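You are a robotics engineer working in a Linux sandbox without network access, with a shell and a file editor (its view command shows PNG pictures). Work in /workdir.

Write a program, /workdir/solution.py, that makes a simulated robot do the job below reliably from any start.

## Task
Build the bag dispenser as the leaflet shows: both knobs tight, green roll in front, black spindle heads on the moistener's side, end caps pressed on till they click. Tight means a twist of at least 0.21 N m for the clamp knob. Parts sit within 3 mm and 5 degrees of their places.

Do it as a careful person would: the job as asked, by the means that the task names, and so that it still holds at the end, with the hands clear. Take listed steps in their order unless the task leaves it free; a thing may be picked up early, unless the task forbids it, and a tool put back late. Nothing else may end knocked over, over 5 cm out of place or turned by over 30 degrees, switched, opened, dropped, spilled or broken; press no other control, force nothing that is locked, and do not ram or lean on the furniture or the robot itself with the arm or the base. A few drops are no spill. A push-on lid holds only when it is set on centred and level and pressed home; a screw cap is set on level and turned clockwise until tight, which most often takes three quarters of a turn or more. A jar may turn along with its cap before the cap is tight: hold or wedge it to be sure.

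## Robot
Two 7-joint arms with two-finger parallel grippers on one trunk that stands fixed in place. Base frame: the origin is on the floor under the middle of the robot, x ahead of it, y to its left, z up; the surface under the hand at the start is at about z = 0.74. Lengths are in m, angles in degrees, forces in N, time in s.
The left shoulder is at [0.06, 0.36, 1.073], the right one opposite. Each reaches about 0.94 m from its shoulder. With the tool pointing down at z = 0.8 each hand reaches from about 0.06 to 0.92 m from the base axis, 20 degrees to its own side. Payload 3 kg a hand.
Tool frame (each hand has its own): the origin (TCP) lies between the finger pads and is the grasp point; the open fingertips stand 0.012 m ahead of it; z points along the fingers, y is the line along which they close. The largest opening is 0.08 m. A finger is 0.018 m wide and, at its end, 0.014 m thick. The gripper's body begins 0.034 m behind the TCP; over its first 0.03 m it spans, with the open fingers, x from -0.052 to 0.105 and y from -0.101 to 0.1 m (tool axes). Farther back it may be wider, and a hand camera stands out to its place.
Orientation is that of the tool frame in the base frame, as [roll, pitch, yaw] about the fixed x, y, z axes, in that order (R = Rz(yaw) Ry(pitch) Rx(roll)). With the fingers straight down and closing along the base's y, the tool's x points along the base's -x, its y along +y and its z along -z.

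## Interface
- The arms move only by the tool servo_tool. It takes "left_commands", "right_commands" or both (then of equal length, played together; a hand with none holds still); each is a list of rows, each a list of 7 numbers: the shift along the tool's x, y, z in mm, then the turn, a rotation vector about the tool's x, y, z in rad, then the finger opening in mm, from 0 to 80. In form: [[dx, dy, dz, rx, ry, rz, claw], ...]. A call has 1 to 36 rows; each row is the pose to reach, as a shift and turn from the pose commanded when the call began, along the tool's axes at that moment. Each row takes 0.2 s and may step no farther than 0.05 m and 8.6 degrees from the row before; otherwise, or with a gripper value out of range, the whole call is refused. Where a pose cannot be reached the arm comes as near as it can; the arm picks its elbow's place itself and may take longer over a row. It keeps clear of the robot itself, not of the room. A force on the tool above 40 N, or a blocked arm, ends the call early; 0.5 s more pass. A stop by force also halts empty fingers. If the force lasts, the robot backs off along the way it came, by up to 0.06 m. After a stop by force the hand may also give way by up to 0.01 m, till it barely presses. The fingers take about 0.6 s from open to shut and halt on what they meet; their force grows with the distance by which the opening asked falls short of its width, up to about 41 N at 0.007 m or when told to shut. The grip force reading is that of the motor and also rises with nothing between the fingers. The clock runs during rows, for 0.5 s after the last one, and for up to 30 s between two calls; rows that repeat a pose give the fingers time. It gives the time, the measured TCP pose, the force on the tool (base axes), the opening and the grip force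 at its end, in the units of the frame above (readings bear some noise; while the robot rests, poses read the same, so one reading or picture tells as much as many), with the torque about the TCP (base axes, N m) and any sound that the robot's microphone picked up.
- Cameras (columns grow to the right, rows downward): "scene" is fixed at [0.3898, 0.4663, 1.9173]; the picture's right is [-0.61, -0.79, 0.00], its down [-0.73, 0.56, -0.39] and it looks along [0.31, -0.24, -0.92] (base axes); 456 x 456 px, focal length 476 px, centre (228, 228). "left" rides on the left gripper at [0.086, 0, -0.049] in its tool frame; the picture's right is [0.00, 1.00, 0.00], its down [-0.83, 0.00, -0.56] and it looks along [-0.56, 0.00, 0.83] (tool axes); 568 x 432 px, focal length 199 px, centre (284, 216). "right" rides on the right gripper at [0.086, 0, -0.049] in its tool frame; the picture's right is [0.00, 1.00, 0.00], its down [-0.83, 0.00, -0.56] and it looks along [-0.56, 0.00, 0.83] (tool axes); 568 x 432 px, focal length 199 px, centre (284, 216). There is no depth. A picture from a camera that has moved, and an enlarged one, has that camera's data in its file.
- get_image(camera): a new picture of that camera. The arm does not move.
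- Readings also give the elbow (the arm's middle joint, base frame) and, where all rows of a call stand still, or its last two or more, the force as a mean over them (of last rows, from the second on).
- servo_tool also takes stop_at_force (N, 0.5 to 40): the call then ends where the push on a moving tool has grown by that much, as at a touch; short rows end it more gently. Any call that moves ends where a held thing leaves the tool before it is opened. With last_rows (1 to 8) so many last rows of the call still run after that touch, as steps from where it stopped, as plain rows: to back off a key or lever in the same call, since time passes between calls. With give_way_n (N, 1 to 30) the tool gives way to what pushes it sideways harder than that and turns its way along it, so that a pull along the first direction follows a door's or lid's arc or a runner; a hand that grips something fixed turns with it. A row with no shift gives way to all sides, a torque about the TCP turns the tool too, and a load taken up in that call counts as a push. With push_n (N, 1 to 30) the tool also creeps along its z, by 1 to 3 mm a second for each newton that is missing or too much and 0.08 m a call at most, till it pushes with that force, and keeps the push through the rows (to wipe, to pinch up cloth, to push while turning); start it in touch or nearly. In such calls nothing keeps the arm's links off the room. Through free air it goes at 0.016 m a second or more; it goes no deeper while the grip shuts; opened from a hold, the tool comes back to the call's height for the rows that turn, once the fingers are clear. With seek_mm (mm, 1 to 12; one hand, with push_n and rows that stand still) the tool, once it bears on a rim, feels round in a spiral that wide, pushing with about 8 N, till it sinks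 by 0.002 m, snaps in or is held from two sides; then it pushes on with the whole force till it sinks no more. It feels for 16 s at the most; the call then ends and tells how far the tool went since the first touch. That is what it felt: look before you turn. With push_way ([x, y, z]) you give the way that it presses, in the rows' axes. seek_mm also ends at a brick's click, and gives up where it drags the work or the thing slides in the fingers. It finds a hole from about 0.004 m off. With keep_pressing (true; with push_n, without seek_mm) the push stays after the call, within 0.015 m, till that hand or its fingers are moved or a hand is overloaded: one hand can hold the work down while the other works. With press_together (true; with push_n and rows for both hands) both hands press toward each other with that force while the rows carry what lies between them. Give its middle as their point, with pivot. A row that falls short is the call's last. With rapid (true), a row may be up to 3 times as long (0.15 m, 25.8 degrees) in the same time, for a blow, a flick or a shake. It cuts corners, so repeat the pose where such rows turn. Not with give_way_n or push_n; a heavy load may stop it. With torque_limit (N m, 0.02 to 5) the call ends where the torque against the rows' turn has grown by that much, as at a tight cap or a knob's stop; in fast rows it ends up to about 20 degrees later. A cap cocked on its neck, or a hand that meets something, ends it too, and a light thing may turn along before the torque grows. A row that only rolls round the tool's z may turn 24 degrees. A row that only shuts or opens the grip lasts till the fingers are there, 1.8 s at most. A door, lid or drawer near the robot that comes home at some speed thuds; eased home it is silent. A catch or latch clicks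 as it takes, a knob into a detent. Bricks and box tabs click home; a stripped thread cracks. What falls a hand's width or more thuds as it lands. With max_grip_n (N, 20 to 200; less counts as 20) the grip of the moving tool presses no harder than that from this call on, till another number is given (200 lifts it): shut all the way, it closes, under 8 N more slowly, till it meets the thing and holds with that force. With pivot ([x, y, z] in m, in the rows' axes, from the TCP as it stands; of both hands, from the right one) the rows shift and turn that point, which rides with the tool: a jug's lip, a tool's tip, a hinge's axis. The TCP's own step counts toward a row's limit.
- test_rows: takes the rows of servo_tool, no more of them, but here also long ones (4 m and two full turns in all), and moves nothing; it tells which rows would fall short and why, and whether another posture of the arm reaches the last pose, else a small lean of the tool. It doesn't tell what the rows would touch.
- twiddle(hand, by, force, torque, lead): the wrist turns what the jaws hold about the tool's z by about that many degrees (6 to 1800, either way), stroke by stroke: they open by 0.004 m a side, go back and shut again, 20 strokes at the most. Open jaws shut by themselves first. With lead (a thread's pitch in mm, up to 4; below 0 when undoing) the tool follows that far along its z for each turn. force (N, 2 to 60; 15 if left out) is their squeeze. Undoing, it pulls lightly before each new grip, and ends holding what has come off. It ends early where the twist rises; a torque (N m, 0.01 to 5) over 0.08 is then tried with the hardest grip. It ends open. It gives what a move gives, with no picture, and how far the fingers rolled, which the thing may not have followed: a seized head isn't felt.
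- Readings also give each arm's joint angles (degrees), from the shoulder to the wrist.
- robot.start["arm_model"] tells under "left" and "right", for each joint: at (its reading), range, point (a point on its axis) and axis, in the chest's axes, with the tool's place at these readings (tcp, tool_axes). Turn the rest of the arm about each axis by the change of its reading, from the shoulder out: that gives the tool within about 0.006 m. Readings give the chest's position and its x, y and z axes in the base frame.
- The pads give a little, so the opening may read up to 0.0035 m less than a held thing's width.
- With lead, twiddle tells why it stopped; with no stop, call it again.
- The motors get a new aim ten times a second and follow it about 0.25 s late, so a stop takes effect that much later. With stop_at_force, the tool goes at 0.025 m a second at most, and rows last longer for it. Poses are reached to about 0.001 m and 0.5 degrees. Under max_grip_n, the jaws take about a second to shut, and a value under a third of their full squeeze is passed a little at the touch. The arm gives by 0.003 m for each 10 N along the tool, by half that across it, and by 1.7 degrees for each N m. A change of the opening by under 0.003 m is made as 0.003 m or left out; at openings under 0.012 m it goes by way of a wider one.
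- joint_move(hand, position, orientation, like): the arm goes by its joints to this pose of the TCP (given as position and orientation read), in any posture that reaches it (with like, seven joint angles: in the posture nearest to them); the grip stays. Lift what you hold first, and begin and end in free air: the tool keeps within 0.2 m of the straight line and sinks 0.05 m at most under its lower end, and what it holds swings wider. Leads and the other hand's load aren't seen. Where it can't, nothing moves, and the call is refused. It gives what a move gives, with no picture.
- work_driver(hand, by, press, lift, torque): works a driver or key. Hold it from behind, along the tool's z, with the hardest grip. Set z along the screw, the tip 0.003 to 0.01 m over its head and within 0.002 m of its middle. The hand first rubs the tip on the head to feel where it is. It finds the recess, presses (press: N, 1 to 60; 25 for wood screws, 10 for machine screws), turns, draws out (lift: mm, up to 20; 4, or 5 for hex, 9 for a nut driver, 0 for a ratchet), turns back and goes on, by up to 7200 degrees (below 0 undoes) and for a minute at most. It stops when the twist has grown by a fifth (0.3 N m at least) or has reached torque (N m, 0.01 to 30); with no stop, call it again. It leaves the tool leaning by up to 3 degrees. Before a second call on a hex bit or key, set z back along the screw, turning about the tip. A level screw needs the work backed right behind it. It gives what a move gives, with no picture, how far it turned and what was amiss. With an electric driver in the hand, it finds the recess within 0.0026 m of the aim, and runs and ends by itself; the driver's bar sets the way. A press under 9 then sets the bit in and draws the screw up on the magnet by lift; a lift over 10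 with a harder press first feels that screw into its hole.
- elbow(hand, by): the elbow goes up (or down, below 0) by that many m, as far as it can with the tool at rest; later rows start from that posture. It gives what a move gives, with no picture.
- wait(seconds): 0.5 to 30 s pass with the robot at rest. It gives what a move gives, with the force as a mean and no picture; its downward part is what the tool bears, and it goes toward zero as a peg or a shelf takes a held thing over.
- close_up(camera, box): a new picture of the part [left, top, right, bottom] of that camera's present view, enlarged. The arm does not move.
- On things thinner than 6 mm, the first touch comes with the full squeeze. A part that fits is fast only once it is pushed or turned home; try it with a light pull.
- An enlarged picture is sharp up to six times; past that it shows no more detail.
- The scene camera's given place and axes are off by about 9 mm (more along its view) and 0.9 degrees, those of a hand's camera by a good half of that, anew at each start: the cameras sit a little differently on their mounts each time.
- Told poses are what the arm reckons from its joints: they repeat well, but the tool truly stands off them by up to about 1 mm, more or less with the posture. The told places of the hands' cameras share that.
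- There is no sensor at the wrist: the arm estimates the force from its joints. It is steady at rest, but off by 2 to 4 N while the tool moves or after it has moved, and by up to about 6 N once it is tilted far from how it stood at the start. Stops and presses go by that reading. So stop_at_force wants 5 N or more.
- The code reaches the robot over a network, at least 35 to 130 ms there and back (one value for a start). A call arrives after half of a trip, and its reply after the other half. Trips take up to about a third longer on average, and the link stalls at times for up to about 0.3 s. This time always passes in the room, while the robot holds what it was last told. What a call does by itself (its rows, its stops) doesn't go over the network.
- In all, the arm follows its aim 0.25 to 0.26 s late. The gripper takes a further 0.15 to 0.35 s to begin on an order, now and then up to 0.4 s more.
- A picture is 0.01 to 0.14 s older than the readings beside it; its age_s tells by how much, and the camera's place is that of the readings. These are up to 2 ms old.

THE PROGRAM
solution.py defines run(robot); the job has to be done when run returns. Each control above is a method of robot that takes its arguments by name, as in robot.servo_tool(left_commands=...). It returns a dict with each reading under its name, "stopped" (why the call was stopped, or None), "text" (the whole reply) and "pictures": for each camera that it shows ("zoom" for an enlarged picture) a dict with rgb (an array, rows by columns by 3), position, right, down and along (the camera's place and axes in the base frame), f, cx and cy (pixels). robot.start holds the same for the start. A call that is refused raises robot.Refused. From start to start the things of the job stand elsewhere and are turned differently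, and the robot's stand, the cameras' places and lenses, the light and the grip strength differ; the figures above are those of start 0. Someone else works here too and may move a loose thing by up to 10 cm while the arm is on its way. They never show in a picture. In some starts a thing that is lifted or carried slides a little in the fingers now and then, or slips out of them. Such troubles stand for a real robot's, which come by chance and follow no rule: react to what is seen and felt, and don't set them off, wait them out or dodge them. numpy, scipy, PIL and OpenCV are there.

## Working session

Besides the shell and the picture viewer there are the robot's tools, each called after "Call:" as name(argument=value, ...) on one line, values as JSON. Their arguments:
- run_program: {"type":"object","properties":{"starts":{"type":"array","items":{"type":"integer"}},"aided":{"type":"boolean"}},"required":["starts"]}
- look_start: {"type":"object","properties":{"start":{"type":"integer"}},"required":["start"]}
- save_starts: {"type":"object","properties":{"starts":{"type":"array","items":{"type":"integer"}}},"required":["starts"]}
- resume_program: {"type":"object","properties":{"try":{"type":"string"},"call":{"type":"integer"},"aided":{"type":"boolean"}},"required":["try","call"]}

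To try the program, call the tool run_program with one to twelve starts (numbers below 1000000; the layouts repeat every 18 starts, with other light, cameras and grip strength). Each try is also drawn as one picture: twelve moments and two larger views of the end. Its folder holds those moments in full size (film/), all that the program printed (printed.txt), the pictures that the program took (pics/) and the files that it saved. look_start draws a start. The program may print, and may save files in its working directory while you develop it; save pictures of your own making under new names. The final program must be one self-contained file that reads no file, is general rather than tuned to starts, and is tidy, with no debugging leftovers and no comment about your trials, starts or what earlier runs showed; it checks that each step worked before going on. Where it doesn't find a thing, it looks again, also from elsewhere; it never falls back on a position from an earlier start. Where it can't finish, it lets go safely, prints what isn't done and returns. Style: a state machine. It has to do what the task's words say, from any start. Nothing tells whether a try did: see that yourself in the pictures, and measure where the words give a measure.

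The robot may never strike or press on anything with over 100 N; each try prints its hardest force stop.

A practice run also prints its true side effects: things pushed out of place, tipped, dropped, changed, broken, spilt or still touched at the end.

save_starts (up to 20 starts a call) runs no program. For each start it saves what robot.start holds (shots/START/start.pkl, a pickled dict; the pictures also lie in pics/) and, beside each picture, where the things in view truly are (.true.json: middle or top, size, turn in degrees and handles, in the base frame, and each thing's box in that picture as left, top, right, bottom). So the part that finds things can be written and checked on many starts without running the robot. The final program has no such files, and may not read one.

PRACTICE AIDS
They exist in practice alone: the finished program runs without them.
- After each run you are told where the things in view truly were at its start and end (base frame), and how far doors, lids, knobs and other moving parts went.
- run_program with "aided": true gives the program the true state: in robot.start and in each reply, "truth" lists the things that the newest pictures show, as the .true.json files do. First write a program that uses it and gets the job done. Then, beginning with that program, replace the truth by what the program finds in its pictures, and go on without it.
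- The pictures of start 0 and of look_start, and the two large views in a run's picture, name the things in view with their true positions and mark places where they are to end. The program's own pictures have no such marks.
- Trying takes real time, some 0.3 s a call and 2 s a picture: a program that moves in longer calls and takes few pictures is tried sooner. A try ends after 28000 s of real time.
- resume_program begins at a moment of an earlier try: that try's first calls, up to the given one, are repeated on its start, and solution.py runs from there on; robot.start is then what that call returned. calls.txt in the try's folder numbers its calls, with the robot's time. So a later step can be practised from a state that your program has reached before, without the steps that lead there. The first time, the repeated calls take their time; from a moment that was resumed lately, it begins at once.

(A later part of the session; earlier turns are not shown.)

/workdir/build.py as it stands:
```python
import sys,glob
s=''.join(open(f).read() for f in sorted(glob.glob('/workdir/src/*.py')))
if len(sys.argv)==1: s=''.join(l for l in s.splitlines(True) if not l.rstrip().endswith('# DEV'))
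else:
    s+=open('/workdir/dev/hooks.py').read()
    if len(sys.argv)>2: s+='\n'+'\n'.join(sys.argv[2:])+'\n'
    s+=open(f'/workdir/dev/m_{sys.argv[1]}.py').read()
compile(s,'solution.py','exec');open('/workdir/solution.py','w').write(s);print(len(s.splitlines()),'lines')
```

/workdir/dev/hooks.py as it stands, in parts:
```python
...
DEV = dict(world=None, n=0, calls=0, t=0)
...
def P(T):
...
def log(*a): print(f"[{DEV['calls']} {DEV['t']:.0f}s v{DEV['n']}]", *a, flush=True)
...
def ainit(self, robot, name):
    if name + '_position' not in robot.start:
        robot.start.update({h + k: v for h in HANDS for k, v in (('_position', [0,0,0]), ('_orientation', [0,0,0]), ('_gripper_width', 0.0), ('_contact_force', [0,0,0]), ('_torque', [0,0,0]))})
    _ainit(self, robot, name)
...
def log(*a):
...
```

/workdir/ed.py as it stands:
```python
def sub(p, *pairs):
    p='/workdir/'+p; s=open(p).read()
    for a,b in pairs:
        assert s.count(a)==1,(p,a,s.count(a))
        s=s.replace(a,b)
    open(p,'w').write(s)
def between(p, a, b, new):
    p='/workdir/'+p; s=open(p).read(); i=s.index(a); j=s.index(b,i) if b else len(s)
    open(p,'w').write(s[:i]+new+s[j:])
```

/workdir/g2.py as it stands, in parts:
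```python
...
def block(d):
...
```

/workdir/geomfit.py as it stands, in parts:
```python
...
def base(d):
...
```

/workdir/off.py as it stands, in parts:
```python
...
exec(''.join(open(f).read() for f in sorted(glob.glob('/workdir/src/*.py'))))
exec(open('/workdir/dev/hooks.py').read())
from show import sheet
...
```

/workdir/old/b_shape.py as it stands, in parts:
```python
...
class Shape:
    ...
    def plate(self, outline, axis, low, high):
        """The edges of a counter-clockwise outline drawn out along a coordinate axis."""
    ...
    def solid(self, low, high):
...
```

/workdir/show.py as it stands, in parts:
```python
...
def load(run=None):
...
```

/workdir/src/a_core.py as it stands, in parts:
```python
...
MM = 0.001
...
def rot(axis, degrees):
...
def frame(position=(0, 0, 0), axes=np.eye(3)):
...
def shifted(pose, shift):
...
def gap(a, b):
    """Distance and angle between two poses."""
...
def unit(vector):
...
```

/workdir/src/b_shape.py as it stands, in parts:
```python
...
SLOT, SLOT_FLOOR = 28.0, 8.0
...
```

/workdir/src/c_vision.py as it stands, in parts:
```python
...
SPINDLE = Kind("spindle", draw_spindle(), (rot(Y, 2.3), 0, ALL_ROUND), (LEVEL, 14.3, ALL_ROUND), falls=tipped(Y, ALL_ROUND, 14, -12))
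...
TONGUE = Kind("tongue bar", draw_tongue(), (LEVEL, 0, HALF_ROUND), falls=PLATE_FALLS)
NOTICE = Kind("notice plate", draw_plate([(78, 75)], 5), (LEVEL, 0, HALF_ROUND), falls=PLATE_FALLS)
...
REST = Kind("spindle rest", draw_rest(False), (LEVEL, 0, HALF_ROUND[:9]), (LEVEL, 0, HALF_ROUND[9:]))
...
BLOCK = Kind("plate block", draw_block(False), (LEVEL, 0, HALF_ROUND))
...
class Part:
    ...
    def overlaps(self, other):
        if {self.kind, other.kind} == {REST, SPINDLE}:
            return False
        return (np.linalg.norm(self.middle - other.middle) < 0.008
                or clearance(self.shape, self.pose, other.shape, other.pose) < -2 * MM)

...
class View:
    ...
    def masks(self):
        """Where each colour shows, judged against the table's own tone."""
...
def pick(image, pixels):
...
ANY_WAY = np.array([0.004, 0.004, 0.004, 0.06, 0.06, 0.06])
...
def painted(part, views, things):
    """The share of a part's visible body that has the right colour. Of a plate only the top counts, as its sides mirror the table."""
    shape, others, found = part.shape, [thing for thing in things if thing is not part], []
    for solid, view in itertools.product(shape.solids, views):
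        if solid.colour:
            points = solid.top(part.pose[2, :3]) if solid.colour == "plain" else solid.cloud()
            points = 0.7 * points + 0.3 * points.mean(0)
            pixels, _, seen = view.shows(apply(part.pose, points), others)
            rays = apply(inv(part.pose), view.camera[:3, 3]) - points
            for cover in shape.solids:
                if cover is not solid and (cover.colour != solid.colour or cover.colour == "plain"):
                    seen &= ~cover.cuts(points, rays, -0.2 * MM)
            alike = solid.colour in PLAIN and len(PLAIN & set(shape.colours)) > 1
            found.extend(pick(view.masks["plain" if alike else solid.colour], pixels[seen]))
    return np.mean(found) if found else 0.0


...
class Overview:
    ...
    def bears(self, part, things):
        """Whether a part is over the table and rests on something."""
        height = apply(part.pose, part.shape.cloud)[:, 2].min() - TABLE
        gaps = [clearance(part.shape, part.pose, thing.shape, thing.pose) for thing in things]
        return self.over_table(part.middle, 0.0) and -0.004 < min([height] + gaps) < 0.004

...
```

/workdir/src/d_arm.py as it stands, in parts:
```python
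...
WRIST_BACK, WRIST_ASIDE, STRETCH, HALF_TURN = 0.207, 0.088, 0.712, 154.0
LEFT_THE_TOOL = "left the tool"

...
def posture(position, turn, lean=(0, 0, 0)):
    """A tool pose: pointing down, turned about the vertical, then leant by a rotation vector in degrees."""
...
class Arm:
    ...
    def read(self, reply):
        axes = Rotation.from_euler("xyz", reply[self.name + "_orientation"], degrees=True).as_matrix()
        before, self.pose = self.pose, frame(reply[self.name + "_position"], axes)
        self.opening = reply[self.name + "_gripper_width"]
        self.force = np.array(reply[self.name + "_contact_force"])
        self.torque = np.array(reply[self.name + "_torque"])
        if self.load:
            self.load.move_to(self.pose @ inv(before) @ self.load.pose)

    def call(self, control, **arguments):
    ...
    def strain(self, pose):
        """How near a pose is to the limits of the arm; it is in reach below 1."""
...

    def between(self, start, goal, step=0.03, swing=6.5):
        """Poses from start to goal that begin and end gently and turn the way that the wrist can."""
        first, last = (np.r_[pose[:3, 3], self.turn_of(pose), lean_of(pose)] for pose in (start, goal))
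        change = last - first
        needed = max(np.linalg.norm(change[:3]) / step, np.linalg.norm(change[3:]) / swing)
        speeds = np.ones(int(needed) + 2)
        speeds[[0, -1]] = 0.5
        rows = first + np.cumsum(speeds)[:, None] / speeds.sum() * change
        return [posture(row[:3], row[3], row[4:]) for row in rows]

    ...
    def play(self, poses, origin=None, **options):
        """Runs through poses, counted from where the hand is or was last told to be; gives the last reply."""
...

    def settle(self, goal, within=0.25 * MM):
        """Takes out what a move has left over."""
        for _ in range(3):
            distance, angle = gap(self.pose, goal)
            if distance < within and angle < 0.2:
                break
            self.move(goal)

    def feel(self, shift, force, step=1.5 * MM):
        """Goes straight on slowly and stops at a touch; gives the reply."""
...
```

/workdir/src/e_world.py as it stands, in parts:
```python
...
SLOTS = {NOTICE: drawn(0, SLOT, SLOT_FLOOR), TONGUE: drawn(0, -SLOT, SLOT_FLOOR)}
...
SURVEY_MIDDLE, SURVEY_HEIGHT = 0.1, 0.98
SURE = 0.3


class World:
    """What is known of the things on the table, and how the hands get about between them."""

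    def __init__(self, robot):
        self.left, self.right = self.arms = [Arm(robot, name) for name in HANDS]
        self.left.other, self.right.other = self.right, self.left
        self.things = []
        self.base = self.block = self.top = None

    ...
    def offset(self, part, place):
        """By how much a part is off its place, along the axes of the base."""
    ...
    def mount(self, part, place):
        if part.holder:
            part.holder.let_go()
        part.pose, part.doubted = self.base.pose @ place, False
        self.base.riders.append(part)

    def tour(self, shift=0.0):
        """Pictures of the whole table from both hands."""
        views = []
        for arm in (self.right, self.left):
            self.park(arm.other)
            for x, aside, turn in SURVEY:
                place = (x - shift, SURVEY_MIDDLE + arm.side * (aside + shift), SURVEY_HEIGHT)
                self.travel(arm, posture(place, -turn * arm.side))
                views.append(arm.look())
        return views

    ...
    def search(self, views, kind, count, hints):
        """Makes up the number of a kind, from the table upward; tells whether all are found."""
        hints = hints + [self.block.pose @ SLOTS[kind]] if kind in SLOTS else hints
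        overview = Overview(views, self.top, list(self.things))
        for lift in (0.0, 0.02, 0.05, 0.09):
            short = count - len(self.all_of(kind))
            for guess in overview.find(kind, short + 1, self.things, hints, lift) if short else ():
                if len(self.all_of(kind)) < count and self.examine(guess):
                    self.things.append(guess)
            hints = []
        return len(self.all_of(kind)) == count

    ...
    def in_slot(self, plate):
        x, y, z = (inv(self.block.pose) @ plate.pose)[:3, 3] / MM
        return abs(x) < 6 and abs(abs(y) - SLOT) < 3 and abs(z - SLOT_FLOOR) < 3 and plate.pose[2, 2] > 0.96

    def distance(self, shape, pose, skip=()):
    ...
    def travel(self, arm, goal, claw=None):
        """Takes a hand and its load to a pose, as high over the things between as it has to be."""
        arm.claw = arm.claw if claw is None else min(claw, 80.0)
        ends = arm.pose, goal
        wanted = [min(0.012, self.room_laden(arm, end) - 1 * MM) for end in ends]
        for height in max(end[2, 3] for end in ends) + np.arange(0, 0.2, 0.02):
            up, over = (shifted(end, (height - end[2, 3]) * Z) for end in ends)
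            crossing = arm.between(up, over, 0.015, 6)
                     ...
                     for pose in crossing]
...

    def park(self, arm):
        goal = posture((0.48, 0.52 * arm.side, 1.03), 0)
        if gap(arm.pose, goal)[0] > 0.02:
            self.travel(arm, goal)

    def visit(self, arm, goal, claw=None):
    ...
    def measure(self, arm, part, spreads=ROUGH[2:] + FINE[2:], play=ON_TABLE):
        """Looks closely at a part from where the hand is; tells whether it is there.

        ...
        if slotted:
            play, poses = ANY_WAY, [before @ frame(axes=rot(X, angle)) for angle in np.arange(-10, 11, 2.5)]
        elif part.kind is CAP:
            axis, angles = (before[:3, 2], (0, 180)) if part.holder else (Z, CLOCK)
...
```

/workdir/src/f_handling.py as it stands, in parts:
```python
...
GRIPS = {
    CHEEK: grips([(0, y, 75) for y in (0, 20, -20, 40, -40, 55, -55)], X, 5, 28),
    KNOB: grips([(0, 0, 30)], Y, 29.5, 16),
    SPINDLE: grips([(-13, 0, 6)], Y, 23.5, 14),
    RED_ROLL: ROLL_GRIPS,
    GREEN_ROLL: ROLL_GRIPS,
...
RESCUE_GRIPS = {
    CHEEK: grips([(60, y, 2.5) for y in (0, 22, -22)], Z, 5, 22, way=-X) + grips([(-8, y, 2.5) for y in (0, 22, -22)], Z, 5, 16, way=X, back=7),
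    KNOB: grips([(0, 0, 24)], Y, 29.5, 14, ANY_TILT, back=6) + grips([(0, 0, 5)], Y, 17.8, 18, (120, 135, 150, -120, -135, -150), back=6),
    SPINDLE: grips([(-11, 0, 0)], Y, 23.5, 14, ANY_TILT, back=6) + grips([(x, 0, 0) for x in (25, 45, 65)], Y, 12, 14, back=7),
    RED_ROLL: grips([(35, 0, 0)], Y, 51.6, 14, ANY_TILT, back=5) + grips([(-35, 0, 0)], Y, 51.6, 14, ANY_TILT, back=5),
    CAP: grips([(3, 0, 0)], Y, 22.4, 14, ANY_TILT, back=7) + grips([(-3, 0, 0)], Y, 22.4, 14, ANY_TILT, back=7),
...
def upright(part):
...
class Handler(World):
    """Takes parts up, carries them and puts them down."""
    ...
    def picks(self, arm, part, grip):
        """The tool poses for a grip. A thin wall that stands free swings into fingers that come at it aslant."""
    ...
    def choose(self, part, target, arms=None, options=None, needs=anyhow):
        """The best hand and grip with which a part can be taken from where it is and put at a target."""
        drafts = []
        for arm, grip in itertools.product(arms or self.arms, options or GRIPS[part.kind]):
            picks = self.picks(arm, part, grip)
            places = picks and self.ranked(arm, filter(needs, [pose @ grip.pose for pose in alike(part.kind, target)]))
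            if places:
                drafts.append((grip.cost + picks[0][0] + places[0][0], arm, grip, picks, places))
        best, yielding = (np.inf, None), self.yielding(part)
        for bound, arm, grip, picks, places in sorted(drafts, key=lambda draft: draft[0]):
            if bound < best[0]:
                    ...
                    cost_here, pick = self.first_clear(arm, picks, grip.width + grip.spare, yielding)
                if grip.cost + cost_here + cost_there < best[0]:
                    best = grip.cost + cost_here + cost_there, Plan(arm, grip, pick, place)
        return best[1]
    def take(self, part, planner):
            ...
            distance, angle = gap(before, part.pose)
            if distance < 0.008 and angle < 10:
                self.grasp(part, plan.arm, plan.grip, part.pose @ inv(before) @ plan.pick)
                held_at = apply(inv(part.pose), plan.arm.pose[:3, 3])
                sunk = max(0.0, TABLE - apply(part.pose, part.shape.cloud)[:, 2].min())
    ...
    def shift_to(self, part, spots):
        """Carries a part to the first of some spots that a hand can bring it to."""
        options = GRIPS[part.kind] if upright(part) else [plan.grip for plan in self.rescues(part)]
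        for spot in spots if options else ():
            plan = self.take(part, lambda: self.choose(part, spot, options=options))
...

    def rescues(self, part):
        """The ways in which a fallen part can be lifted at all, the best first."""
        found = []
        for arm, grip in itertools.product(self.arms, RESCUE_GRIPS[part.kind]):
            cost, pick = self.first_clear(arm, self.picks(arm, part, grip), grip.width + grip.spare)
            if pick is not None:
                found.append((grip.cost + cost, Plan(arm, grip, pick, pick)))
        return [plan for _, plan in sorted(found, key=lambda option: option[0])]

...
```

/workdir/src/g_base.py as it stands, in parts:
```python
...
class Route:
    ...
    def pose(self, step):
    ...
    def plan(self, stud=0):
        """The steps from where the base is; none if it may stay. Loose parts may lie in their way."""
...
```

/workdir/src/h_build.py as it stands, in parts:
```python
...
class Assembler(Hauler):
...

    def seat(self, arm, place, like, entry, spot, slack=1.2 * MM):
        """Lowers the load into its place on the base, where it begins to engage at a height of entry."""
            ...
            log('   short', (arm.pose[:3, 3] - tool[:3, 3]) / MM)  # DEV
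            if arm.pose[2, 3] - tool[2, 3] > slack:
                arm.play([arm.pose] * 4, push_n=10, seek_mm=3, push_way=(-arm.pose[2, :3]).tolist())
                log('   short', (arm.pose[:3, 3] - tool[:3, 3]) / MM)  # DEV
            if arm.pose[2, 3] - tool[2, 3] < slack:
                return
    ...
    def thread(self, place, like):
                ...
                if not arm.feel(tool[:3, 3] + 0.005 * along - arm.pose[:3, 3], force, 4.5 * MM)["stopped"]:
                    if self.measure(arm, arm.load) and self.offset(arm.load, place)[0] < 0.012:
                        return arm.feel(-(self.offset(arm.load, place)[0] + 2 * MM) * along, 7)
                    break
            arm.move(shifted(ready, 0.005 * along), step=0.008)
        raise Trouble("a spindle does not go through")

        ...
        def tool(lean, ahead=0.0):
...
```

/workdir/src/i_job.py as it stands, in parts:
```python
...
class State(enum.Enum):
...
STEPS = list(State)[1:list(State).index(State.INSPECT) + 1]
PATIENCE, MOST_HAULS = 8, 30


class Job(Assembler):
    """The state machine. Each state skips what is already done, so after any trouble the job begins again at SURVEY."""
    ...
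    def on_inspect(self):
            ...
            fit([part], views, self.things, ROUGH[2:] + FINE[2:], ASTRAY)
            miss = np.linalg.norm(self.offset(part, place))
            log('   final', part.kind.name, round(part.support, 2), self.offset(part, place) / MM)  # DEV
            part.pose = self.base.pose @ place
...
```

```bash
cd /workdir && cat > tmp/e1.py <<'E'
from ed import *
sub('src/d_arm.py',
("""        self.torque = np.array(reply[self.name + "_torque"])
""","""        self.torque = np.array(reply[self.name + "_torque"])
        self.joints = reply[self.name + "_joint angles"]
"""),
("""    def settle(self, goal, within""","""    def unwind(self):
        \"\"\"An arm that has passed near its shoulder may be left with its elbow turned in, where it meets the other arm.\"\"\"
        if abs(self.joints[2]) > 40:
            angles = Rotation.from_matrix(self.pose[:3, :3]).as_euler("xyz", degrees=True)
            self.call("joint_move", hand=self.name, position=self.pose[:3, 3].tolist(), orientation=angles.tolist(), like=PARKED_JOINTS)

    def settle(self, goal, within"""),
("""LEFT_THE_TOOL = ""","""PARKED, PARKED_JOINTS = np.array([0.6, 0.52, 1.0]), [-17, 7, 0, 120, 0, 53, -17]
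LEFT_THE_TOOL = """))
sub('src/e_world.py',
("""        goal = posture((0.48, 0.52 * arm.side, 1.03), 0)
        if gap(arm.pose, goal)[0] > 0.02:
            self.travel(arm, goal)
""","""        goal = posture(PARKED * (1, arm.side, 1), 0)
        if gap(arm.pose, goal)[0] > 0.02:
            self.travel(arm, goal)
            arm.unwind()
"""),
("""        views = []
        for arm in (self.right, self.left):
            self.park(arm.other)
""","""        views = []
        self.park(self.right)
        for arm in (self.right, self.left):
            self.park(arm.other)
"""),
("""        hints = hints + [self.block.pose @ SLOTS[kind]] if kind in SLOTS else hints
""","""        hints = hints + leanings(self.block.pose @ SLOTS[kind])[::2] if kind in SLOTS else hints
"""),
("""        return abs(x) < 6 and abs(abs(y) - SLOT) < 3 and abs(z - SLOT_FLOOR) < 3 and plate.pose[2, 2] > 0.96
""","""        return abs(x) < 6 and abs(abs(y) - SLOT) < 5 and abs(z - SLOT_FLOOR) < 4 and plate.pose[2, 2] > 0.96
"""),
("""            play, poses = ANY_WAY, [before @ frame(axes=rot(X, angle)) for angle in np.arange(-10, 11, 2.5)]
""","""            play, poses = ANY_WAY, leanings(before)
"""),
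("""SURE = 0.3

""","""SURE = 0.3


def leanings(pose):
    \"\"\"The poses that a plate may have in its slot.\"\"\"
    return [pose @ frame(axes=rot(X, angle)) for angle in np.arange(-10, 11, 2.5)]

"""))
sub('src/c_vision.py',
("""        if {self.kind, other.kind} == {REST, SPINDLE}:
""","""        if {self.kind, other.kind} in ({REST, SPINDLE}, {BLOCK, NOTICE}, {BLOCK, TONGUE}):
"""),
("""and -0.004 < min([height] + gaps) < 0.004""","""and -0.005 < min([height] + gaps) < 0.004"""),
("""            found.extend(pick(view.masks["plain" if alike else solid.colour], pixels[seen]))
""","""            right = pick(view.masks["plain" if alike else solid.colour], pixels[seen])
            found.extend(np.maximum(right, 0.7 * pick(view.masks["table"], pixels[seen])) if solid.colour == "wood" else right)
"""),
("""    \"\"\"The share of a part's visible body that has the right colour. Of a plate only the top counts, as its sides mirror the table.\"\"\"
""","""    \"\"\"The share of a part's visible body that has the right colour.

    Of a plate only the top counts, as its sides mirror the table. Wood that shines can look like the table.
    \"\"\"
"""))
sub('src/h_build.py',
("""            if arm.pose[2, 3] - tool[2, 3] > slack:
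                arm.play([arm.pose] * 4, push_n=10, seek_mm=3, push_way=(-arm.pose[2, :3]).tolist())
                log('   short', (arm.pose[:3, 3] - tool[:3, 3]) / MM)  # DEV
""","""            if arm.pose[2, 3] - tool[2, 3] > slack and arm.load.kind in SLOTS:
                self.wriggle(arm)
                arm.feel(tool[:3, 3] - arm.pose[:3, 3] - 3 * MM * Z, 8)
                log('   short', (arm.pose[:3, 3] - tool[:3, 3]) / MM)  # DEV
            elif arm.pose[2, 3] - tool[2, 3] > slack:
                arm.play([arm.pose] * 4, push_n=10, seek_mm=3, push_way=(-arm.pose[2, :3]).tolist())
                log('   short', (arm.pose[:3, 3] - tool[:3, 3]) / MM)  # DEV
"""),
("""    def seat(self, arm""","""    def wriggle(self, arm):
        \"\"\"Presses a plate down lightly and sways it from side to side, so that one end after the other finds its notch.\"\"\"
        sways = [(0.7 * math.sin(angle / 3), 2.5 * math.sin(angle), -2 - angle / 9) for angle in np.linspace(0, 6 * math.pi, 34)]
        arm.play([shifted(arm.pose, self.base.pose[:3, :3] @ sway * MM) for sway in sways])

    def seat(self, arm"""),
("""                    if self.measure(arm, arm.load) and self.offset(arm.load, place)[0] < 0.012:
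                        return arm.feel(-(self.offset(arm.load, place)[0] + 2 * MM) * along, 7)
                    break
""","""                    if self.measure(arm, arm.load) and self.offset(arm.load, place)[0] < 0.012:
                        return arm.feel(-(self.offset(arm.load, place)[0] + 2 * MM) * along, 7)
                    arm.call("elbow", hand=arm.other.name, by=-0.05)
                    break
"""))
sub('src/i_job.py',
("""            miss = np.linalg.norm(self.offset(part, place))
""","""            miss = np.linalg.norm(self.offset(part, place) * SHARPNESS)
"""),
("""PATIENCE, MOST_HAULS = 8, 30
""","""PATIENCE, MOST_HAULS = 8, 30
SHARPNESS = (1, 1, 0.6)  # from above, heights are measured less well than places
"""))
sub('src/f_handling.py',
("""        options = GRIPS[part.kind] if upright(part) else [plan.grip for plan in self.rescues(part)]
""","""        options = GRIPS[part.kind] if upright(part) else []
        if not self.lifts(part, options):
            options = options + [plan.grip for plan in self.rescues(part)]
"""),
("""    def rescues(self, part):
        \"\"\"The ways in which a fallen part can be lifted at all, the best first.\"\"\"
        found = []
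        for arm, grip in itertools.product(self.arms, RESCUE_GRIPS[part.kind]):
""","""    def rescues(self, part):
        return self.lifts(part, RESCUE_GRIPS[part.kind])

    def lifts(self, part, options):
        \"\"\"The ways in which a part can be lifted at all with some grips, the best first.\"\"\"
        found = []
        for arm, grip in itertools.product(self.arms, options):
"""),
("""                drafts.append((grip.cost + picks[0][0] + places[0][0], arm, grip, picks, places))
""","""                cost = grip.cost + 0.5 * max(0, self.tried[arm, id(grip)] - 1)
                drafts.append((cost + picks[0][0] + places[0][0], cost, arm, grip, picks, places))
"""),
("for bound, arm, grip, picks, places in sorted","for bound, own_cost, arm, grip, picks, places in sorted"),
("""                if grip.cost + cost_here + cost_there < best[0]:
                    best = grip.cost + cost_here""","""                if own_cost + cost_here + cost_there < best[0]:
                    best = own_cost + cost_here"""),
("""        \"\"\"The best hand and grip with which a part can be taken from where it is and put at a target.\"\"\"
""","""        \"\"\"The best hand and grip with which a part can be taken from where it is and put at a target.

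        A grip that has been tried again and again since the last part went on is given up for another.
        \"\"\"
"""),
("""            if distance < 0.008 and angle < 10:
""","""            if distance < 0.008 and angle < 10:
                self.tried[plan.arm, id(plan.grip)] += 1
"""))
sub('src/e_world.py',
("""        self.things = []
        self.base""","""        self.things, self.tried = [], collections.Counter()
        self.base"""),
("""        self.base.riders.append(part)
""","""        self.base.riders.append(part)
        self.tried.clear()
"""))
sub('dev/hooks.py',("('_torque', [0,0,0]))","('_torque', [0,0,0]), ('_joint angles', [0]*7))"))
E
PYTHONPATH=. python3 tmp/e1.py; cat kin.py; cat t1.py
```

```text
# offline kinematic harness: whole job on true layouts, no vision, no physics
from off import *
import time, traceback
QUIET = os.environ.get('V') is None
LINES = []
def log(*a):
    line = ' '.join(map(str, a)); LINES.append(line)
    if not QUIET: print(line, flush=True)
import off
for k, v in dict(log=log, snap=lambda *a: None, report=lambda *a: None).items(): setattr(off, k, v)
class Refused(Exception): pass
class Fake:
    Refused = Refused
    def __init__(self, w): self.w = w; self.t = 0; self.calls = 0; self.warn = collections.Counter(); self.picks = 0; self.held = {}
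    def width(self, arm, pose):
        pts = np.stack(np.meshgrid([-6, 0, 6], np.arange(-40, 40.1, .5), [-4, 2, 8, 11]), -1).reshape(-1, 3) * MM
        pts = pts[np.abs(pts[:, 1]) <= arm.opening / 2 + 1e-4]
        ys = [pts[t.shape.distance(apply(inv(t.pose) @ pose, pts)) < 0, 1] for t in self.w.things]
        for t, y in zip(self.w.things, ys):
            if t.kind is CHEEK and len(y): return 0.005
        ys = np.concatenate(ys); return float(np.ptp(ys)) if len(ys) else 0.0
    def servo_tool(self, **k):
        r = dict(stopped=None, time_s=self.t, text='x'); self.calls += 1
        for a in self.w.arms:
            pose, opening = a.pose, a.opening; rows = k.get(a.name + '_commands')
            if rows:
                assert 1 <= len(rows) <= 36
                prev = a.pose
                for n, row in enumerate(rows):
                    pose = a.pose @ twist(np.r_[np.array(row[:3]) * MM, row[3:6]]); d, an = gap(prev, pose); prev = pose
                    if d > .0501 or an > 8.6: raise Refused(f'step {d} {an}')
                    where = next(f.name for f in traceback.extract_stack()[::-1] if f.name not in ('servo_tool', 'call', 'play', 'move', 'travel', 'visit', 'settle', 'feel', 'set_claw', '<genexpr>')) if n == 0 else where
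                    if a.strain(pose) > 1.15: self.warn[f'strain {where}'] += 1
                    if n % 2 == 0 or n == len(rows) - 1:
                        if clearance(a.hand(), pose, a.other.hand(), a.other.pose) < 0.012: self.warn[f'hands {where}'] += 1
                        if where not in ('haul', 'slide_block', 'back_up', 'centre_roll', 'seat', 'put_down', 'set_cap', 'press_cap', 'release', 'grasp'):
                            if self.w.room(a, pose, a.opening, [a.load]) < -1 * MM: self.warn[f'room {where}'] += 1
                self.t += .2 * len(rows) + .5
                claw = rows[-1][6] * MM
                opening = claw if claw > 0 else a.opening if a.load else self.width(a, pose)
            r.update({a.name + '_position': pose[:3, 3], a.name + '_orientation': Rotation.from_matrix(pose[:3, :3]).as_euler('xyz', degrees=True),
                      a.name + '_gripper_width': opening, a.name + '_contact_force': [0, 0, 0], a.name + '_torque': [0, 0, 0], a.name + '_finger_force': 0})
        return r
class Dry(Job):
    def measure(self, *a, **k): return True
    def sight(self, *a, **k): pass
    def on_survey(self): self.tour(); return State.BASE
    def tighten(self, knob, side):
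        arm = self.hand_for(side); self.visit(arm, shifted(self.over_knob(side), 0.03 * Z), 42); arm.move(self.over_knob(side)); knob.pose = self.base.pose @ knob_place(side)
        arm.move(shifted(self.over_knob(side), 0.06 * Z))
    def squeeze(self): return True
    def inspect(self, *a, **k): return np.zeros(3)
    def on_inspect(self): self.done = True; return State.END
Arm.look = lambda *a, **k: None
Arm.call = off._call
def dry(s):
    t = true_world(s); w = Dry(t.left.robot); w.things, w.base, w.block, w.top = t.things, t.base, t.block, t.top; w.done = False
    for c in w.all_of(CAP):
        if c.pose[1, 0] > 0: c.pose = c.pose @ drawn(0, 0, 0, 180)
    rb = Fake(w)
    for a in w.arms: a.robot = rb
    LINES.clear(); return w, rb
def summary(s, w, rb, t0):
    takes = [l.split()[1] for l in LINES if l.startswith('take')]
    print(s, 'OK ' if w.done else 'FAIL', f'{time.time()-t0:.0f}s sim {rb.t:.0f} hauls', sum('haul' in l for l in LINES), 'takes', len(takes), dict(collections.Counter(takes) - collections.Counter(cheek=2, knob=2, red=1, green=1, spindle=2, end=2, notice=1, tongue=1, moistener=1)),
          dict(rb.warn), set(l[:110] for l in LINES if 'TROUBLE' in l), flush=True)
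if __name__ == '__main__':
    import io, contextlib
    for s in map(int, sys.argv[1:]):
        t0 = time.time(); w, rb = dry(s)
        with contextlib.redirect_stdout(io.StringIO() if QUIET else sys.stdout): w.run()
        summary(s, w, rb, t0)
# t1.py RUN.START[:tour] ... : offline take_stock, prints doubtful things (support/error mm)
from off import *
import time, off
off.SHOW=os.environ.get('SHOW')
NM={'base':'dispenser base','cheek':'dispenser cheek','knob':'clamp knob','spindle':'roll spindle','red roll':'red produce roll','green roll':'green produce roll','moistener':'finger moistener','tongue bar':'tongue bar'}
def check(w,s):
    T=truth(s);out=[]
    for t in w.things:
        c=[np.linalg.norm(np.array(u['centre'][:2])-t.middle[:2]) for u in T if u['name']==NM.get(t.kind.name,t.kind.name)]
        e=min(c)*1000 if c else 0
        if t.kind not in (NOTICE,TONGUE,BLOCK,REST,SPINDLE) and t.support<0.33 or e>3: out.append(f"{t.kind.name[-5:]} {t.support:.2f}/{e:.1f}")
    return ', '.join(out)
if __name__=='__main__':
  for r in sys.argv[1:]:
    r,_,k=r.partition(':');k=8*int(k or 0)
    w,vs=views(r,range(k,k+8));s=int(rundir(r).split('start')[1]);t=time.time()
    for a in w.arms:a.mount=MOUNT
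    w.things=[];m=w.take_stock(vs);print(r,k//8,[k.name for k in m],round(time.time()-t),check(w,s),flush=True)
```

```bash
cd /workdir && sed -i "s/a.name + '_finger_force': 0})/a.name + '_finger_force': 0, a.name + '_joint angles': [0] * 7})/" kin.py && cat > dev/m_slip.py <<'E'
# drops parts on purpose (by opening the gripper) while they are carried, to practise recovery
DROP = dict(rng=None, left={}, count=collections.Counter())
CHANCE = globals().get('CHANCE', 0.5); ONLY = globals().get('ONLY')
_grasp = Handler.grasp
def grasp(self, part, arm, grip, tool):
    _grasp(self, part, arm, grip, tool); rng = DROP['rng']
    ok = (not ONLY or part.kind.name in ONLY) and DROP['count'][part.kind.name] < 1 and self.step is not State.BASE
    DROP['left'][arm.name] = rng.uniform(0.04, 0.36) if ok and rng.random() < CHANCE else 9e9
Handler.grasp = grasp
_call2 = Arm.call
def call(self, control, **k):
    rows = k.get(self.name + '_commands')
    if control == 'servo_tool' and len(k) == 1 and rows and self.load and not self.claw:
        way = np.cumsum(np.linalg.norm(np.diff([[0, 0, 0]] + [r[:3] for r in rows], axis=0), axis=1)) * MM
        left = DROP['left'].get(self.name, 9e9); DROP['left'][self.name] = left - way[-1]
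        if way[-1] > left:
            n = int(np.argmax(way > left)); part = self.load; DROP['count'][part.kind.name] += 1; DROP['left'][self.name] = 9e9
            rows = [r[:6] + [min(80, self.opening / MM + 7) if i >= n - 1 else 0] for i, r in enumerate(rows[:n + 3])]
            self.claw = 1; _call2(self, control, **{self.name + '_commands': rows})
            _call2(self, control, **{self.name + '_commands': [[0, 0, 0, 0, 0, 0, rows[-1][6]]] * 2})
            log('DROP', part.kind.name, P(part.pose)); self.claw = 0
            return _call2(self, control, **{self.name + '_commands': [[0] * 7] * 3})
    return _call2(self, control, **k)
Arm.call = call
def run(robot):
    DROP['rng'] = np.random.default_rng(int(np.asarray(robot.start['pictures']['scene']['rgb']).sum()))
    Job(robot).run()
E
python3 build.py full && (python3 kin.py 0 3 6 9 12 15 2>&1 | cut -c1-250 &  python3 t1.py 45.90 45.91 45.92 45.93 44.72 44.73 44.74 44.75 44.76 44.77 41.47 41.48 41.49 18.20 18.21 18.22 18.23 18.24 18.25 18.26 2>&1 | cut -c1-200; wait)
```

```text
2383 lines
0 OK  12s sim 615 hauls 13 takes 14 {'end': 1} {} set()
3 OK  13s sim 686 hauls 20 takes 13 {} {} set()
6 OK  5s sim 445 hauls 2 takes 13 {} {'strain park': 2} set()
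9 OK  8s sim 617 hauls 15 takes 13 {} {} set()
12 OK  8s sim 485 hauls 4 takes 13 {} {} set()
15 OK  16s sim 598 hauls 10 takes 15 {'cheek': 1, 'knob': 1} {} set()
45.90 0 [] 21 
45.91 0 [] 24 
45.92 0 [] 23 
45.93 0 [] 24 
44.72 0 [] 24 
44.73 0 [] 23 
44.74 0 [] 25 d cap 0.31/2.2
44.75 0 [] 26 
44.76 0 [] 23 
44.77 0 [] 25 
41.47 0 [] 27 
41.48 0 [] 21 
41.49 0 [] 22 
18.20 0 [] 23 
18.21 0 [] 23 
18.22 0 [] 24 
18.23 0 [] 27 
18.24 0 [] 27 
Traceback (most recent call last):
  File "/workdir/t1.py", line 16, in <module>
    w,vs=views(r,range(k,k+8));s=int(rundir(r).split('start')[1]);t=time.time()
         ~~~~~^^^^^^^^^^^^^^^^
  File "/workdir/off.py", line 16, in views
    d=pickle.load(open(f'{rundir(r)}/v/{i:03d}.pkl','rb'));a=getattr(w,d['name']);a.pose=d['tool'];a.opening=d['opening']
                          ~~~~~~^^^
  File "/workdir/off.py", line 10, in rundir
    return sorted(glob.glob(f'/workdir/runs/{int(r[0]):03d}_*'+(f'start{r[1]}' if r[1:] else '')))[0]
           ~~~~~~~~~~~~~~~~~~~~~~~~~~~~~~~~~~~~~~~~~~~~~~~~~~~~~~~~~~~~~~~~~~~~~~~~~~~~~~~~~~~~~~~^^^
IndexError: list index out of range
```

```bash
cd /workdir && cat > tmp/e1.py <<'E'
from ed import *
sub('src/d_arm.py',
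("""    def between(self, start""","""    def drawn_in(self, pose):
        \"\"\"A pose, moved toward the shoulder if it is a little too far out.\"\"\"
        inward = unit((self.shoulder - pose[:3, 3]) * (1, 1, 0))
        return min((shifted(pose, way * inward) for way in np.arange(0, 0.05, 0.01)), key=lambda pose: max(self.strain(pose), 1))

    def between(self, start"""))
sub('src/e_world.py',
("up, over = (shifted(end, (height - end[2, 3]) * Z) for end in ends)","up, over = (arm.drawn_in(shifted(end, (height - end[2, 3]) * Z)) for end in ends)"))
E
PYTHONPATH=. python3 tmp/e1.py && (python3 kin.py 6 1 2 4 5 7 8 2>&1 | cut -c1-250 & python3 kin.py 10 11 13 14 16 17 2>&1 | cut -c1-250; wait); python3 build.py slip
```

```text
6 OK  6s sim 445 hauls 2 takes 13 {} {} set()
1 OK  17s sim 776 hauls 28 takes 13 {} {} set()
2 OK  9s sim 587 hauls 12 takes 13 {} {} set()
4 OK  11s sim 586 hauls 13 takes 13 {} {} set()
5 OK  13s sim 555 hauls 7 takes 15 {'knob': 1, 'end': 1} {} set()
7 OK  8s sim 452 hauls 1 takes 13 {} {} set()
8 OK  13s sim 658 hauls 17 takes 14 {'end': 1} {} set()
10 OK  15s sim 654 hauls 16 takes 15 {'knob': 1, 'end': 1} {} set()
11 OK  5s sim 451 hauls 1 takes 13 {} {} set()
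13 OK  10s sim 631 hauls 15 takes 13 {} {} set()
14 OK  27s sim 815 hauls 30 takes 13 {} {} set()
16 OK  13s sim 562 hauls 10 takes 14 {'red': 1} {} set()
17 OK  15s sim 564 hauls 5 takes 16 {'cheek': 1, 'red': 1, 'end': 1} {} set()
2415 lines
```

Call:
run_program(starts=[100,101,102])

```text
start 100: the program ran to its end; ended at 2550 s after 1218 calls; force stops 1, the hardest at 40 N; side effects: none; picture: runs/048_start100/film.png
truly, at the start (base frame, m): dispenser base middle [0.799, 0.043, 0.754], turned -17.0 degrees; dispenser cheek middle [0.894, -0.164, 0.782], turned -85.0 degrees; dispenser cheek middle [0.975, 0.287, 0.782], turned 2.0 degrees; green produce roll middle [0.646, 0.321, 0.765], turned -171.0 degrees; roll spindle middle [0.621, -0.359, 0.766], turned -156.0 degrees; red produce roll middle [0.725, 0.28, 0.765], turned -176.0 degrees; roll spindle middle [0.677, -0.338, 0.766], turned -156.0 degrees; tongue bar middle [0.81, 0.456, 0.771], turned -90.0 degrees; notice plate middle [0.866, 0.456, 0.785], turned -90.0 degrees; finger moistener middle [0.817, -0.351, 0.756], turned 139.0 degrees; clamp knob middle [0.643, -0.154, 0.755], turned -120.0 degrees; clamp knob middle [0.718, -0.153, 0.755], turned -79.0 degrees; end cap middle [0.629, 0.435, 0.751], turned -146.0 degrees; end cap middle [0.736, 0.476, 0.751], turned 143.0 degrees; spindle rest middle [0.644, -0.337, 0.754], turned -69.0 degrees; plate block middle [0.838, 0.456, 0.75], turned -90.0 degrees
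truly, at the end (base frame, m): dispenser base middle [0.652, 0.079, 0.754], turned -88.0 degrees; dispenser cheek middle [0.655, -0.011, 0.79], turned -88.0 degrees; dispenser cheek middle [0.648, 0.171, 0.79], turned 92.0 degrees; green produce roll middle [0.615, 0.079, 0.792], turned -178.0 degrees; roll spindle middle [0.616, 0.076, 0.795], turned -177.0 degrees; red produce roll middle [0.688, 0.079, 0.792], turned -178.0 degrees; roll spindle middle [0.688, 0.078, 0.795], turned -178.0 degrees; tongue bar middle [0.579, 0.077, 0.828], turned -88.0 degrees; notice plate middle [0.724, 0.082, 0.842], turned -88.0 degrees; finger moistener middle [0.594, -0.039, 0.764], turned 147.0 degrees; clamp knob middle [0.656, -0.036, 0.768], turned -122.0 degrees; clamp knob middle [0.647, 0.194, 0.768], turned 8.0 degrees; end cap middle [0.685, 0.157, 0.795], turned 2.0 degrees; end cap middle [0.612, 0.155, 0.795], turned -178.0 degrees; bread bag roll middle [0.674, -0.687, 0.762], turned 0.0 degrees; spindle rest middle [0.644, -0.337, 0.754], turned -69.0 degrees
While trying to turn the base toward the robot: the red roll is not where it was thought to be.
While trying to set the cheeks on the base: the cheek has slipped in the fingers.
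While trying to screw both knobs tight: the knob has slipped in the fingers.
While trying to hang the rolls on their spindles: the spindle has slipped in the fingers.
While trying to press the end caps on: the end cap has slipped in the fingers.
solution.py:2221: UserWarning: Gimbal lock detected. Setting third angle to zero since it is not possible to uniquely determine all angles.
  report(self)  # DEV
While trying to set the notice plate and the tongue bar in their notches: the tongue bar does not go into its place.
While trying to set the notice plate and the tongue bar in their notches: the tongue bar has slipped in the fingers.
While trying to set the notice plate and the tongue bar in their notches: the left hand did not get there: stopped in row 5 (left hand): the force on the tool passed its limit at 40 N (the readings are from after the stop); the commanded pose is now the measured one.
While trying to put the moistener in its ring: the moistener has slipped in the fingers.
The dispenser is built.

start 101: the program ran to its end; ended at 1377 s after 514 calls; force stops 0; side effects: none; picture: runs/048_start101/film.png
truly, at the start (base frame, m): dispenser base middle [0.725, 0.092, 0.754], turned -107.0 degrees; dispenser cheek middle [0.88, -0.218, 0.782], turned -90.0 degrees; dispenser cheek middle [0.964, 0.211, 0.782], turned 27.0 degrees; green produce roll middle [0.611, 0.369, 0.765], turned 176.0 degrees; roll spindle middle [0.666, -0.367, 0.766], turned -176.0 degrees; red produce roll middle [0.717, 0.375, 0.765], turned 167.0 degrees; roll spindle middle [0.726, -0.365, 0.766], turned -176.0 degrees; tongue bar middle [0.84, 0.475, 0.771], turned -111.0 degrees; notice plate middle [0.893, 0.454, 0.785], turned -111.0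 degrees; finger moistener middle [0.831, -0.311, 0.756], turned -123.0 degrees; clamp knob middle [0.591, -0.135, 0.755], turned -79.0 degrees; clamp knob middle [0.692, -0.223, 0.755], turned 75.0 degrees; end cap middle [0.649, 0.459, 0.751], turned 179.0 degrees; end cap middle [0.638, 0.502, 0.751], turned -158.0 degrees; spindle rest middle [0.695, -0.354, 0.754], turned -88.0 degrees
truly, at the end (base frame, m): dispenser base middle [0.686, 0.099, 0.754], turned -91.0 degrees; dispenser cheek middle [0.684, 0.008, 0.79], turned -92.0 degrees; dispenser cheek middle [0.689, 0.19, 0.79], turned 89.0 degrees; green produce roll middle [0.611, 0.369, 0.765], turned 176.0 degrees; roll spindle middle [0.666, -0.367, 0.766], turned -176.0 degrees; red produce roll middle [1.174, 0.3, 0.766], turned -177.0 degrees; roll spindle middle [0.726, -0.365, 0.766], turned -176.0 degrees; tongue bar middle [0.84, 0.475, 0.771], turned -111.0 degrees; notice plate middle [0.893, 0.454, 0.785], turned -111.0 degrees; finger moistener middle [0.831, -0.311, 0.756], turned -123.0 degrees; clamp knob middle [0.683, -0.016, 0.768], turned -94.0 degrees; clamp knob middle [0.689, 0.214, 0.768], turned 27.0 degrees; end cap middle [0.649, 0.459, 0.751], turned 179.0 degrees; bread bag roll middle [0.674, -0.687, 0.762], turned 0.0 degrees; spindle rest middle [0.695, -0.354, 0.754], turned -88.0 degrees; snack bag roll middle [0.674, -0.762, 0.762], turned 0.0 degrees
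While trying to set the cheeks on the base: the cheek has slipped in the fingers.
While trying to screw both knobs tight: the knob has slipped in the fingers.
While trying to hang the rolls on their spindles: the red roll has slipped in the fingers.
While trying to find all the parts: not found: red roll.
While trying to find all the parts: not found: red roll.
While trying to find all the parts: not found: red roll.
While trying to find all the parts: not found: red roll.
While trying to find all the parts: not found: red roll.
While trying to find all the parts: not found: red roll.
While trying to find all the parts: not found: red roll.
While trying to find all the parts: not found: red roll.
Not done: hang the rolls on their spindles; press the end caps on; set the notice plate and the tongue bar in their notches; put the moistener in its ring; check the finished dispenser.

start 102: the program ran to its end; ended at 749 s after 279 calls; force stops 0; side effects: none; picture: runs/048_start102/film.png
truly, at the start (base frame, m): dispenser base middle [0.786, 0.093, 0.754], turned -115.0 degrees; dispenser cheek middle [0.839, -0.177, 0.782], turned 117.0 degrees; dispenser cheek middle [0.864, 0.327, 0.782], turned 97.0 degrees; green produce roll middle [0.605, 0.363, 0.765], turned 179.0 degrees; roll spindle middle [0.612, -0.291, 0.766], turned -165.0 degrees; red produce roll middle [0.704, 0.365, 0.765], turned 160.0 degrees; roll spindle middle [0.67, -0.278, 0.766], turned -165.0 degrees; tongue bar middle [0.889, 0.506, 0.771], turned -106.0 degrees; notice plate middle [0.943, 0.491, 0.785], turned -106.0 degrees; finger moistener middle [0.804, -0.323, 0.756], turned -121.0 degrees; clamp knob middle [0.601, -0.146, 0.755], turned -107.0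 degrees; clamp knob middle [0.591, -0.053, 0.755], turned -74.0 degrees; end cap middle [0.593, 0.473, 0.751], turned 179.0 degrees; end cap middle [0.648, 0.504, 0.751], turned 175.0 degrees; spindle rest middle [0.639, -0.272, 0.754], turned -77.0 degrees
truly, at the end (base frame, m): dispenser base middle [0.719, 0.105, 0.754], turned -91.0 degrees; dispenser cheek middle [0.722, 0.103, 0.784], turned 89.0 degrees; dispenser cheek middle [0.717, 0.014, 0.79], turned -91.0 degrees; green produce roll middle [0.605, 0.363, 0.765], turned 179.0 degrees; roll spindle middle [0.612, -0.291, 0.766], turned -165.0 degrees; red produce roll middle [0.704, 0.365, 0.765], turned 160.0 degrees; roll spindle middle [0.67, -0.278, 0.766], turned -165.0 degrees; tongue bar middle [0.889, 0.506, 0.771], turned -106.0 degrees; notice plate middle [0.943, 0.491, 0.785], turned -106.0 degrees; finger moistener middle [0.804, -0.323, 0.756], turned -121.0 degrees; clamp knob middle [0.601, -0.146, 0.755], turned -107.0 degrees; clamp knob middle [0.591, -0.053, 0.755], turned -74.0 degrees; end cap middle [0.593, 0.473, 0.751], turned 179.0 degrees; end cap middle [0.648, 0.504, 0.751], turned 175.0 degrees; bread bag roll middle [0.674, -0.637, 0.762], turned 0.0 degrees; snack bag roll middle [0.674, -0.712, 0.762], turned 0.0 degrees
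While trying to turn the base toward the robot: the base is not where it was thought to be.
While trying to set the cheeks on the base: the cheek has slipped in the fingers.
While trying to set the cheeks on the base: the cheek lies where no hand can get it.
While trying to set the cheeks on the base: the cheek lies where no hand can get it.
While trying to set the cheeks on the base: the cheek lies where no hand can get it.
While trying to set the cheeks on the base: the cheek lies where no hand can get it.
While trying to set the cheeks on the base: the cheek lies where no hand can get it.
While trying to set the cheeks on the base: the cheek lies where no hand can get it.
While trying to set the cheeks on the base: the cheek lies where no hand can get it.
Not done: set the cheeks on the base; screw both knobs tight; hang the rolls on their spindles; press the end caps on; set the notice plate and the tongue bar in their notches; put the moistener in its ring; check the finished dispenser.
```

```bash
cd /workdir && for s in 100 101 102; do grep "DROP\|SLIP\|TROUBLE\|examine\|pass \|drag \|CRASH" runs/048_start$s/log.txt | sed 's/  */ /g; s/\[ /[/g' | cut -c1-150 | head -32; echo; done
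```

```text
[38 89s v12] TROUBLE BASE the red roll is not where it was thought to be
[64 160s v23] examine red roll 0.57 [714.5 348.6 766.8] [-0. -0.1 94.2]
[71 179s v26] examine end cap 0.76 [735.9 475.8 750.7] [0.2 0.4 -128. ]
[210 434s v60] DROP cheek [687.6 158.2 804.1] [-4. -0.5 83.3]
[210 434s v60] SLIP cheek 0.0 [687.6 158.1 804.1] [-4. -0.5 83.3]
[210 434s v60] TROUBLE CHEEKS the cheek has slipped in the fingers
[236 504s v71] examine cheek 0.62 [760.1 190.6 745.7] [4.5 -0.6 99.8]
[366 849s v105] DROP knob [743.5 10.1 854.9] [2. 5.4 -26.9]
[366 849s v105] SLIP knob 0.0 [743.5 10.1 854.9] [2. 5.4 -26.9]
[366 849s v105] TROUBLE KNOBS the knob has slipped in the fingers
[393 921s v116] examine knob 0.66 [647.7 -84.8 771.5] [179.9 -0.1 -180. ]
[571 1384s v160] DROP spindle [695.7 -134.3 796.4] [0.1 -0. 91.9]
[571 1384s v160] SLIP spindle 0.0 [695.7 -134.3 796.3] [0.1 -0. 91.9]
[571 1384s v160] TROUBLE ROLLS the spindle has slipped in the fingers
[609 1482s v173] examine spindle 0.67 [704.9 -135.9 753.1] [-0. -1.2 91.9]
[750 1692s v204] DROP end cap [682.6 188.5 805.2] [-0. 0.1 -87.8]
[750 1692s v204] SLIP end cap 0.0 [682.6 188.4 805.2] [-0. 0.1 -87.8]
[750 1692s v204] TROUBLE CAPS the end cap has slipped in the fingers
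[779 1774s v215] examine end cap 0.87 [671.8 263.4 750.1] [112.3 -89.6 -112.3]
[1014 2130s v280] TROUBLE PLATES the tongue bar does not go into its place
[1053 2211s v292] DROP tongue bar [624.3 165.8 850.4] [-0.1 0.1 -88.9]
[1053 2211s v292] SLIP tongue bar 0.0 [624.3 165.8 850.4] [-0.1 0.1 -88.9]
[1053 2211s v292] TROUBLE PLATES the tongue bar has slipped in the fingers
[1079 2281s v303] examine tongue bar 0.73 [663.8 240.2 749.2] [0. 7.2 92.5]
[1112 2338s v312] TROUBLE PLATES the left hand did not get there: stopped in row 5 (left hand): the force on the tool passed its limit at 40 N (the re
[1149 2417s v324] DROP moistener [690. -168.9 773. ] [0.2 -0.5 9.3]
[1149 2417s v324] SLIP moistener 0.0 [690. -168.9 773. ] [0.2 -0.5 9.4]
[1149 2417s v324] TROUBLE MOISTENER the moistener has slipped in the fingers
[1178 2492s v335] examine moistener 0.48 [739.7 -247.9 741.1] [0.9 0.1 -0. ]

[37 96s v12] DROP cheek [693.8 24.8 786. ] [0.1 0.1 -91.7]
[37 96s v12] SLIP cheek 0.0 [693.8 24.9 786. ] [0.1 0.1 -91.7]
[37 96s v12] TROUBLE CHEEKS the cheek has slipped in the fingers
[64 175s v23] examine cheek 0.73 [748.8 -40.4 749.1] [-0.1 7. -91.1]
[130 268s v41] DROP knob [643.8 -65.6 786. ] [0.6 0.3 -1. ]
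[130 268s v41] SLIP knob 0.0 [644.2 -65.2 786.2] [0.6 0.3 -1. ]
[130 268s v41] TROUBLE KNOBS the knob has slipped in the fingers
[157 339s v52] examine knob 0.62 [594.2 -128.5 740.4] [0.2 0.1 0. ]
[364 948s v106] DROP red roll [720.4 194.9 872.9] [-0.1 0.2 84.1]
[364 948s v106] SLIP red roll 0.0 [720.4 194.9 872.9] [-0.1 0.2 84.1]
[364 948s v106] TROUBLE ROLLS the red roll has slipped in the fingers
[384 992s v114] TROUBLE SURVEY not found: red roll
[402 1047s v122] TROUBLE SURVEY not found: red roll
[420 1098s v130] TROUBLE SURVEY not found: red roll
[438 1151s v138] TROUBLE SURVEY not found: red roll
[456 1202s v146] TROUBLE SURVEY not found: red roll
[474 1253s v154] TROUBLE SURVEY not found: red roll
[492 1306s v162] examine red roll 0.0 [1125.7 297.6 767.2] [0. 0.7 92.6]
[492 1306s v162] TROUBLE SURVEY not found: red roll
[510 1358s v170] TROUBLE SURVEY not found: red roll

[43 102s v13] TROUBLE BASE the base is not where it was thought to be
[99 222s v29] DROP cheek [717. 42.3 785.6] [-0.1 0.3 -91.1]
[99 222s v29] SLIP cheek 0.0 [717. 42.3 785.6] [-0.1 0.3 -91.1]
[99 222s v29] TROUBLE CHEEKS the cheek has slipped in the fingers
[126 297s v40] examine cheek 0.69 [720.5 49.4 762.2] [-178. -81.9 86.6]
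[160 339s v50] TROUBLE CHEEKS the cheek lies where no hand can get it
[187 427s v61] examine cheek 0.65 [720.2 57.2 762.6] [-178.9 -82. 87.9]
[187 427s v61] TROUBLE CHEEKS the cheek lies where no hand can get it
[205 481s v69] TROUBLE CHEEKS the cheek lies where no hand can get it
[223 541s v77] TROUBLE CHEEKS the cheek lies where no hand can get it
[241 602s v85] TROUBLE CHEEKS the cheek lies where no hand can get it
[259 662s v93] TROUBLE CHEEKS the cheek lies where no hand can get it
[277 722s v101] TROUBLE CHEEKS the cheek lies where no hand can get it
```

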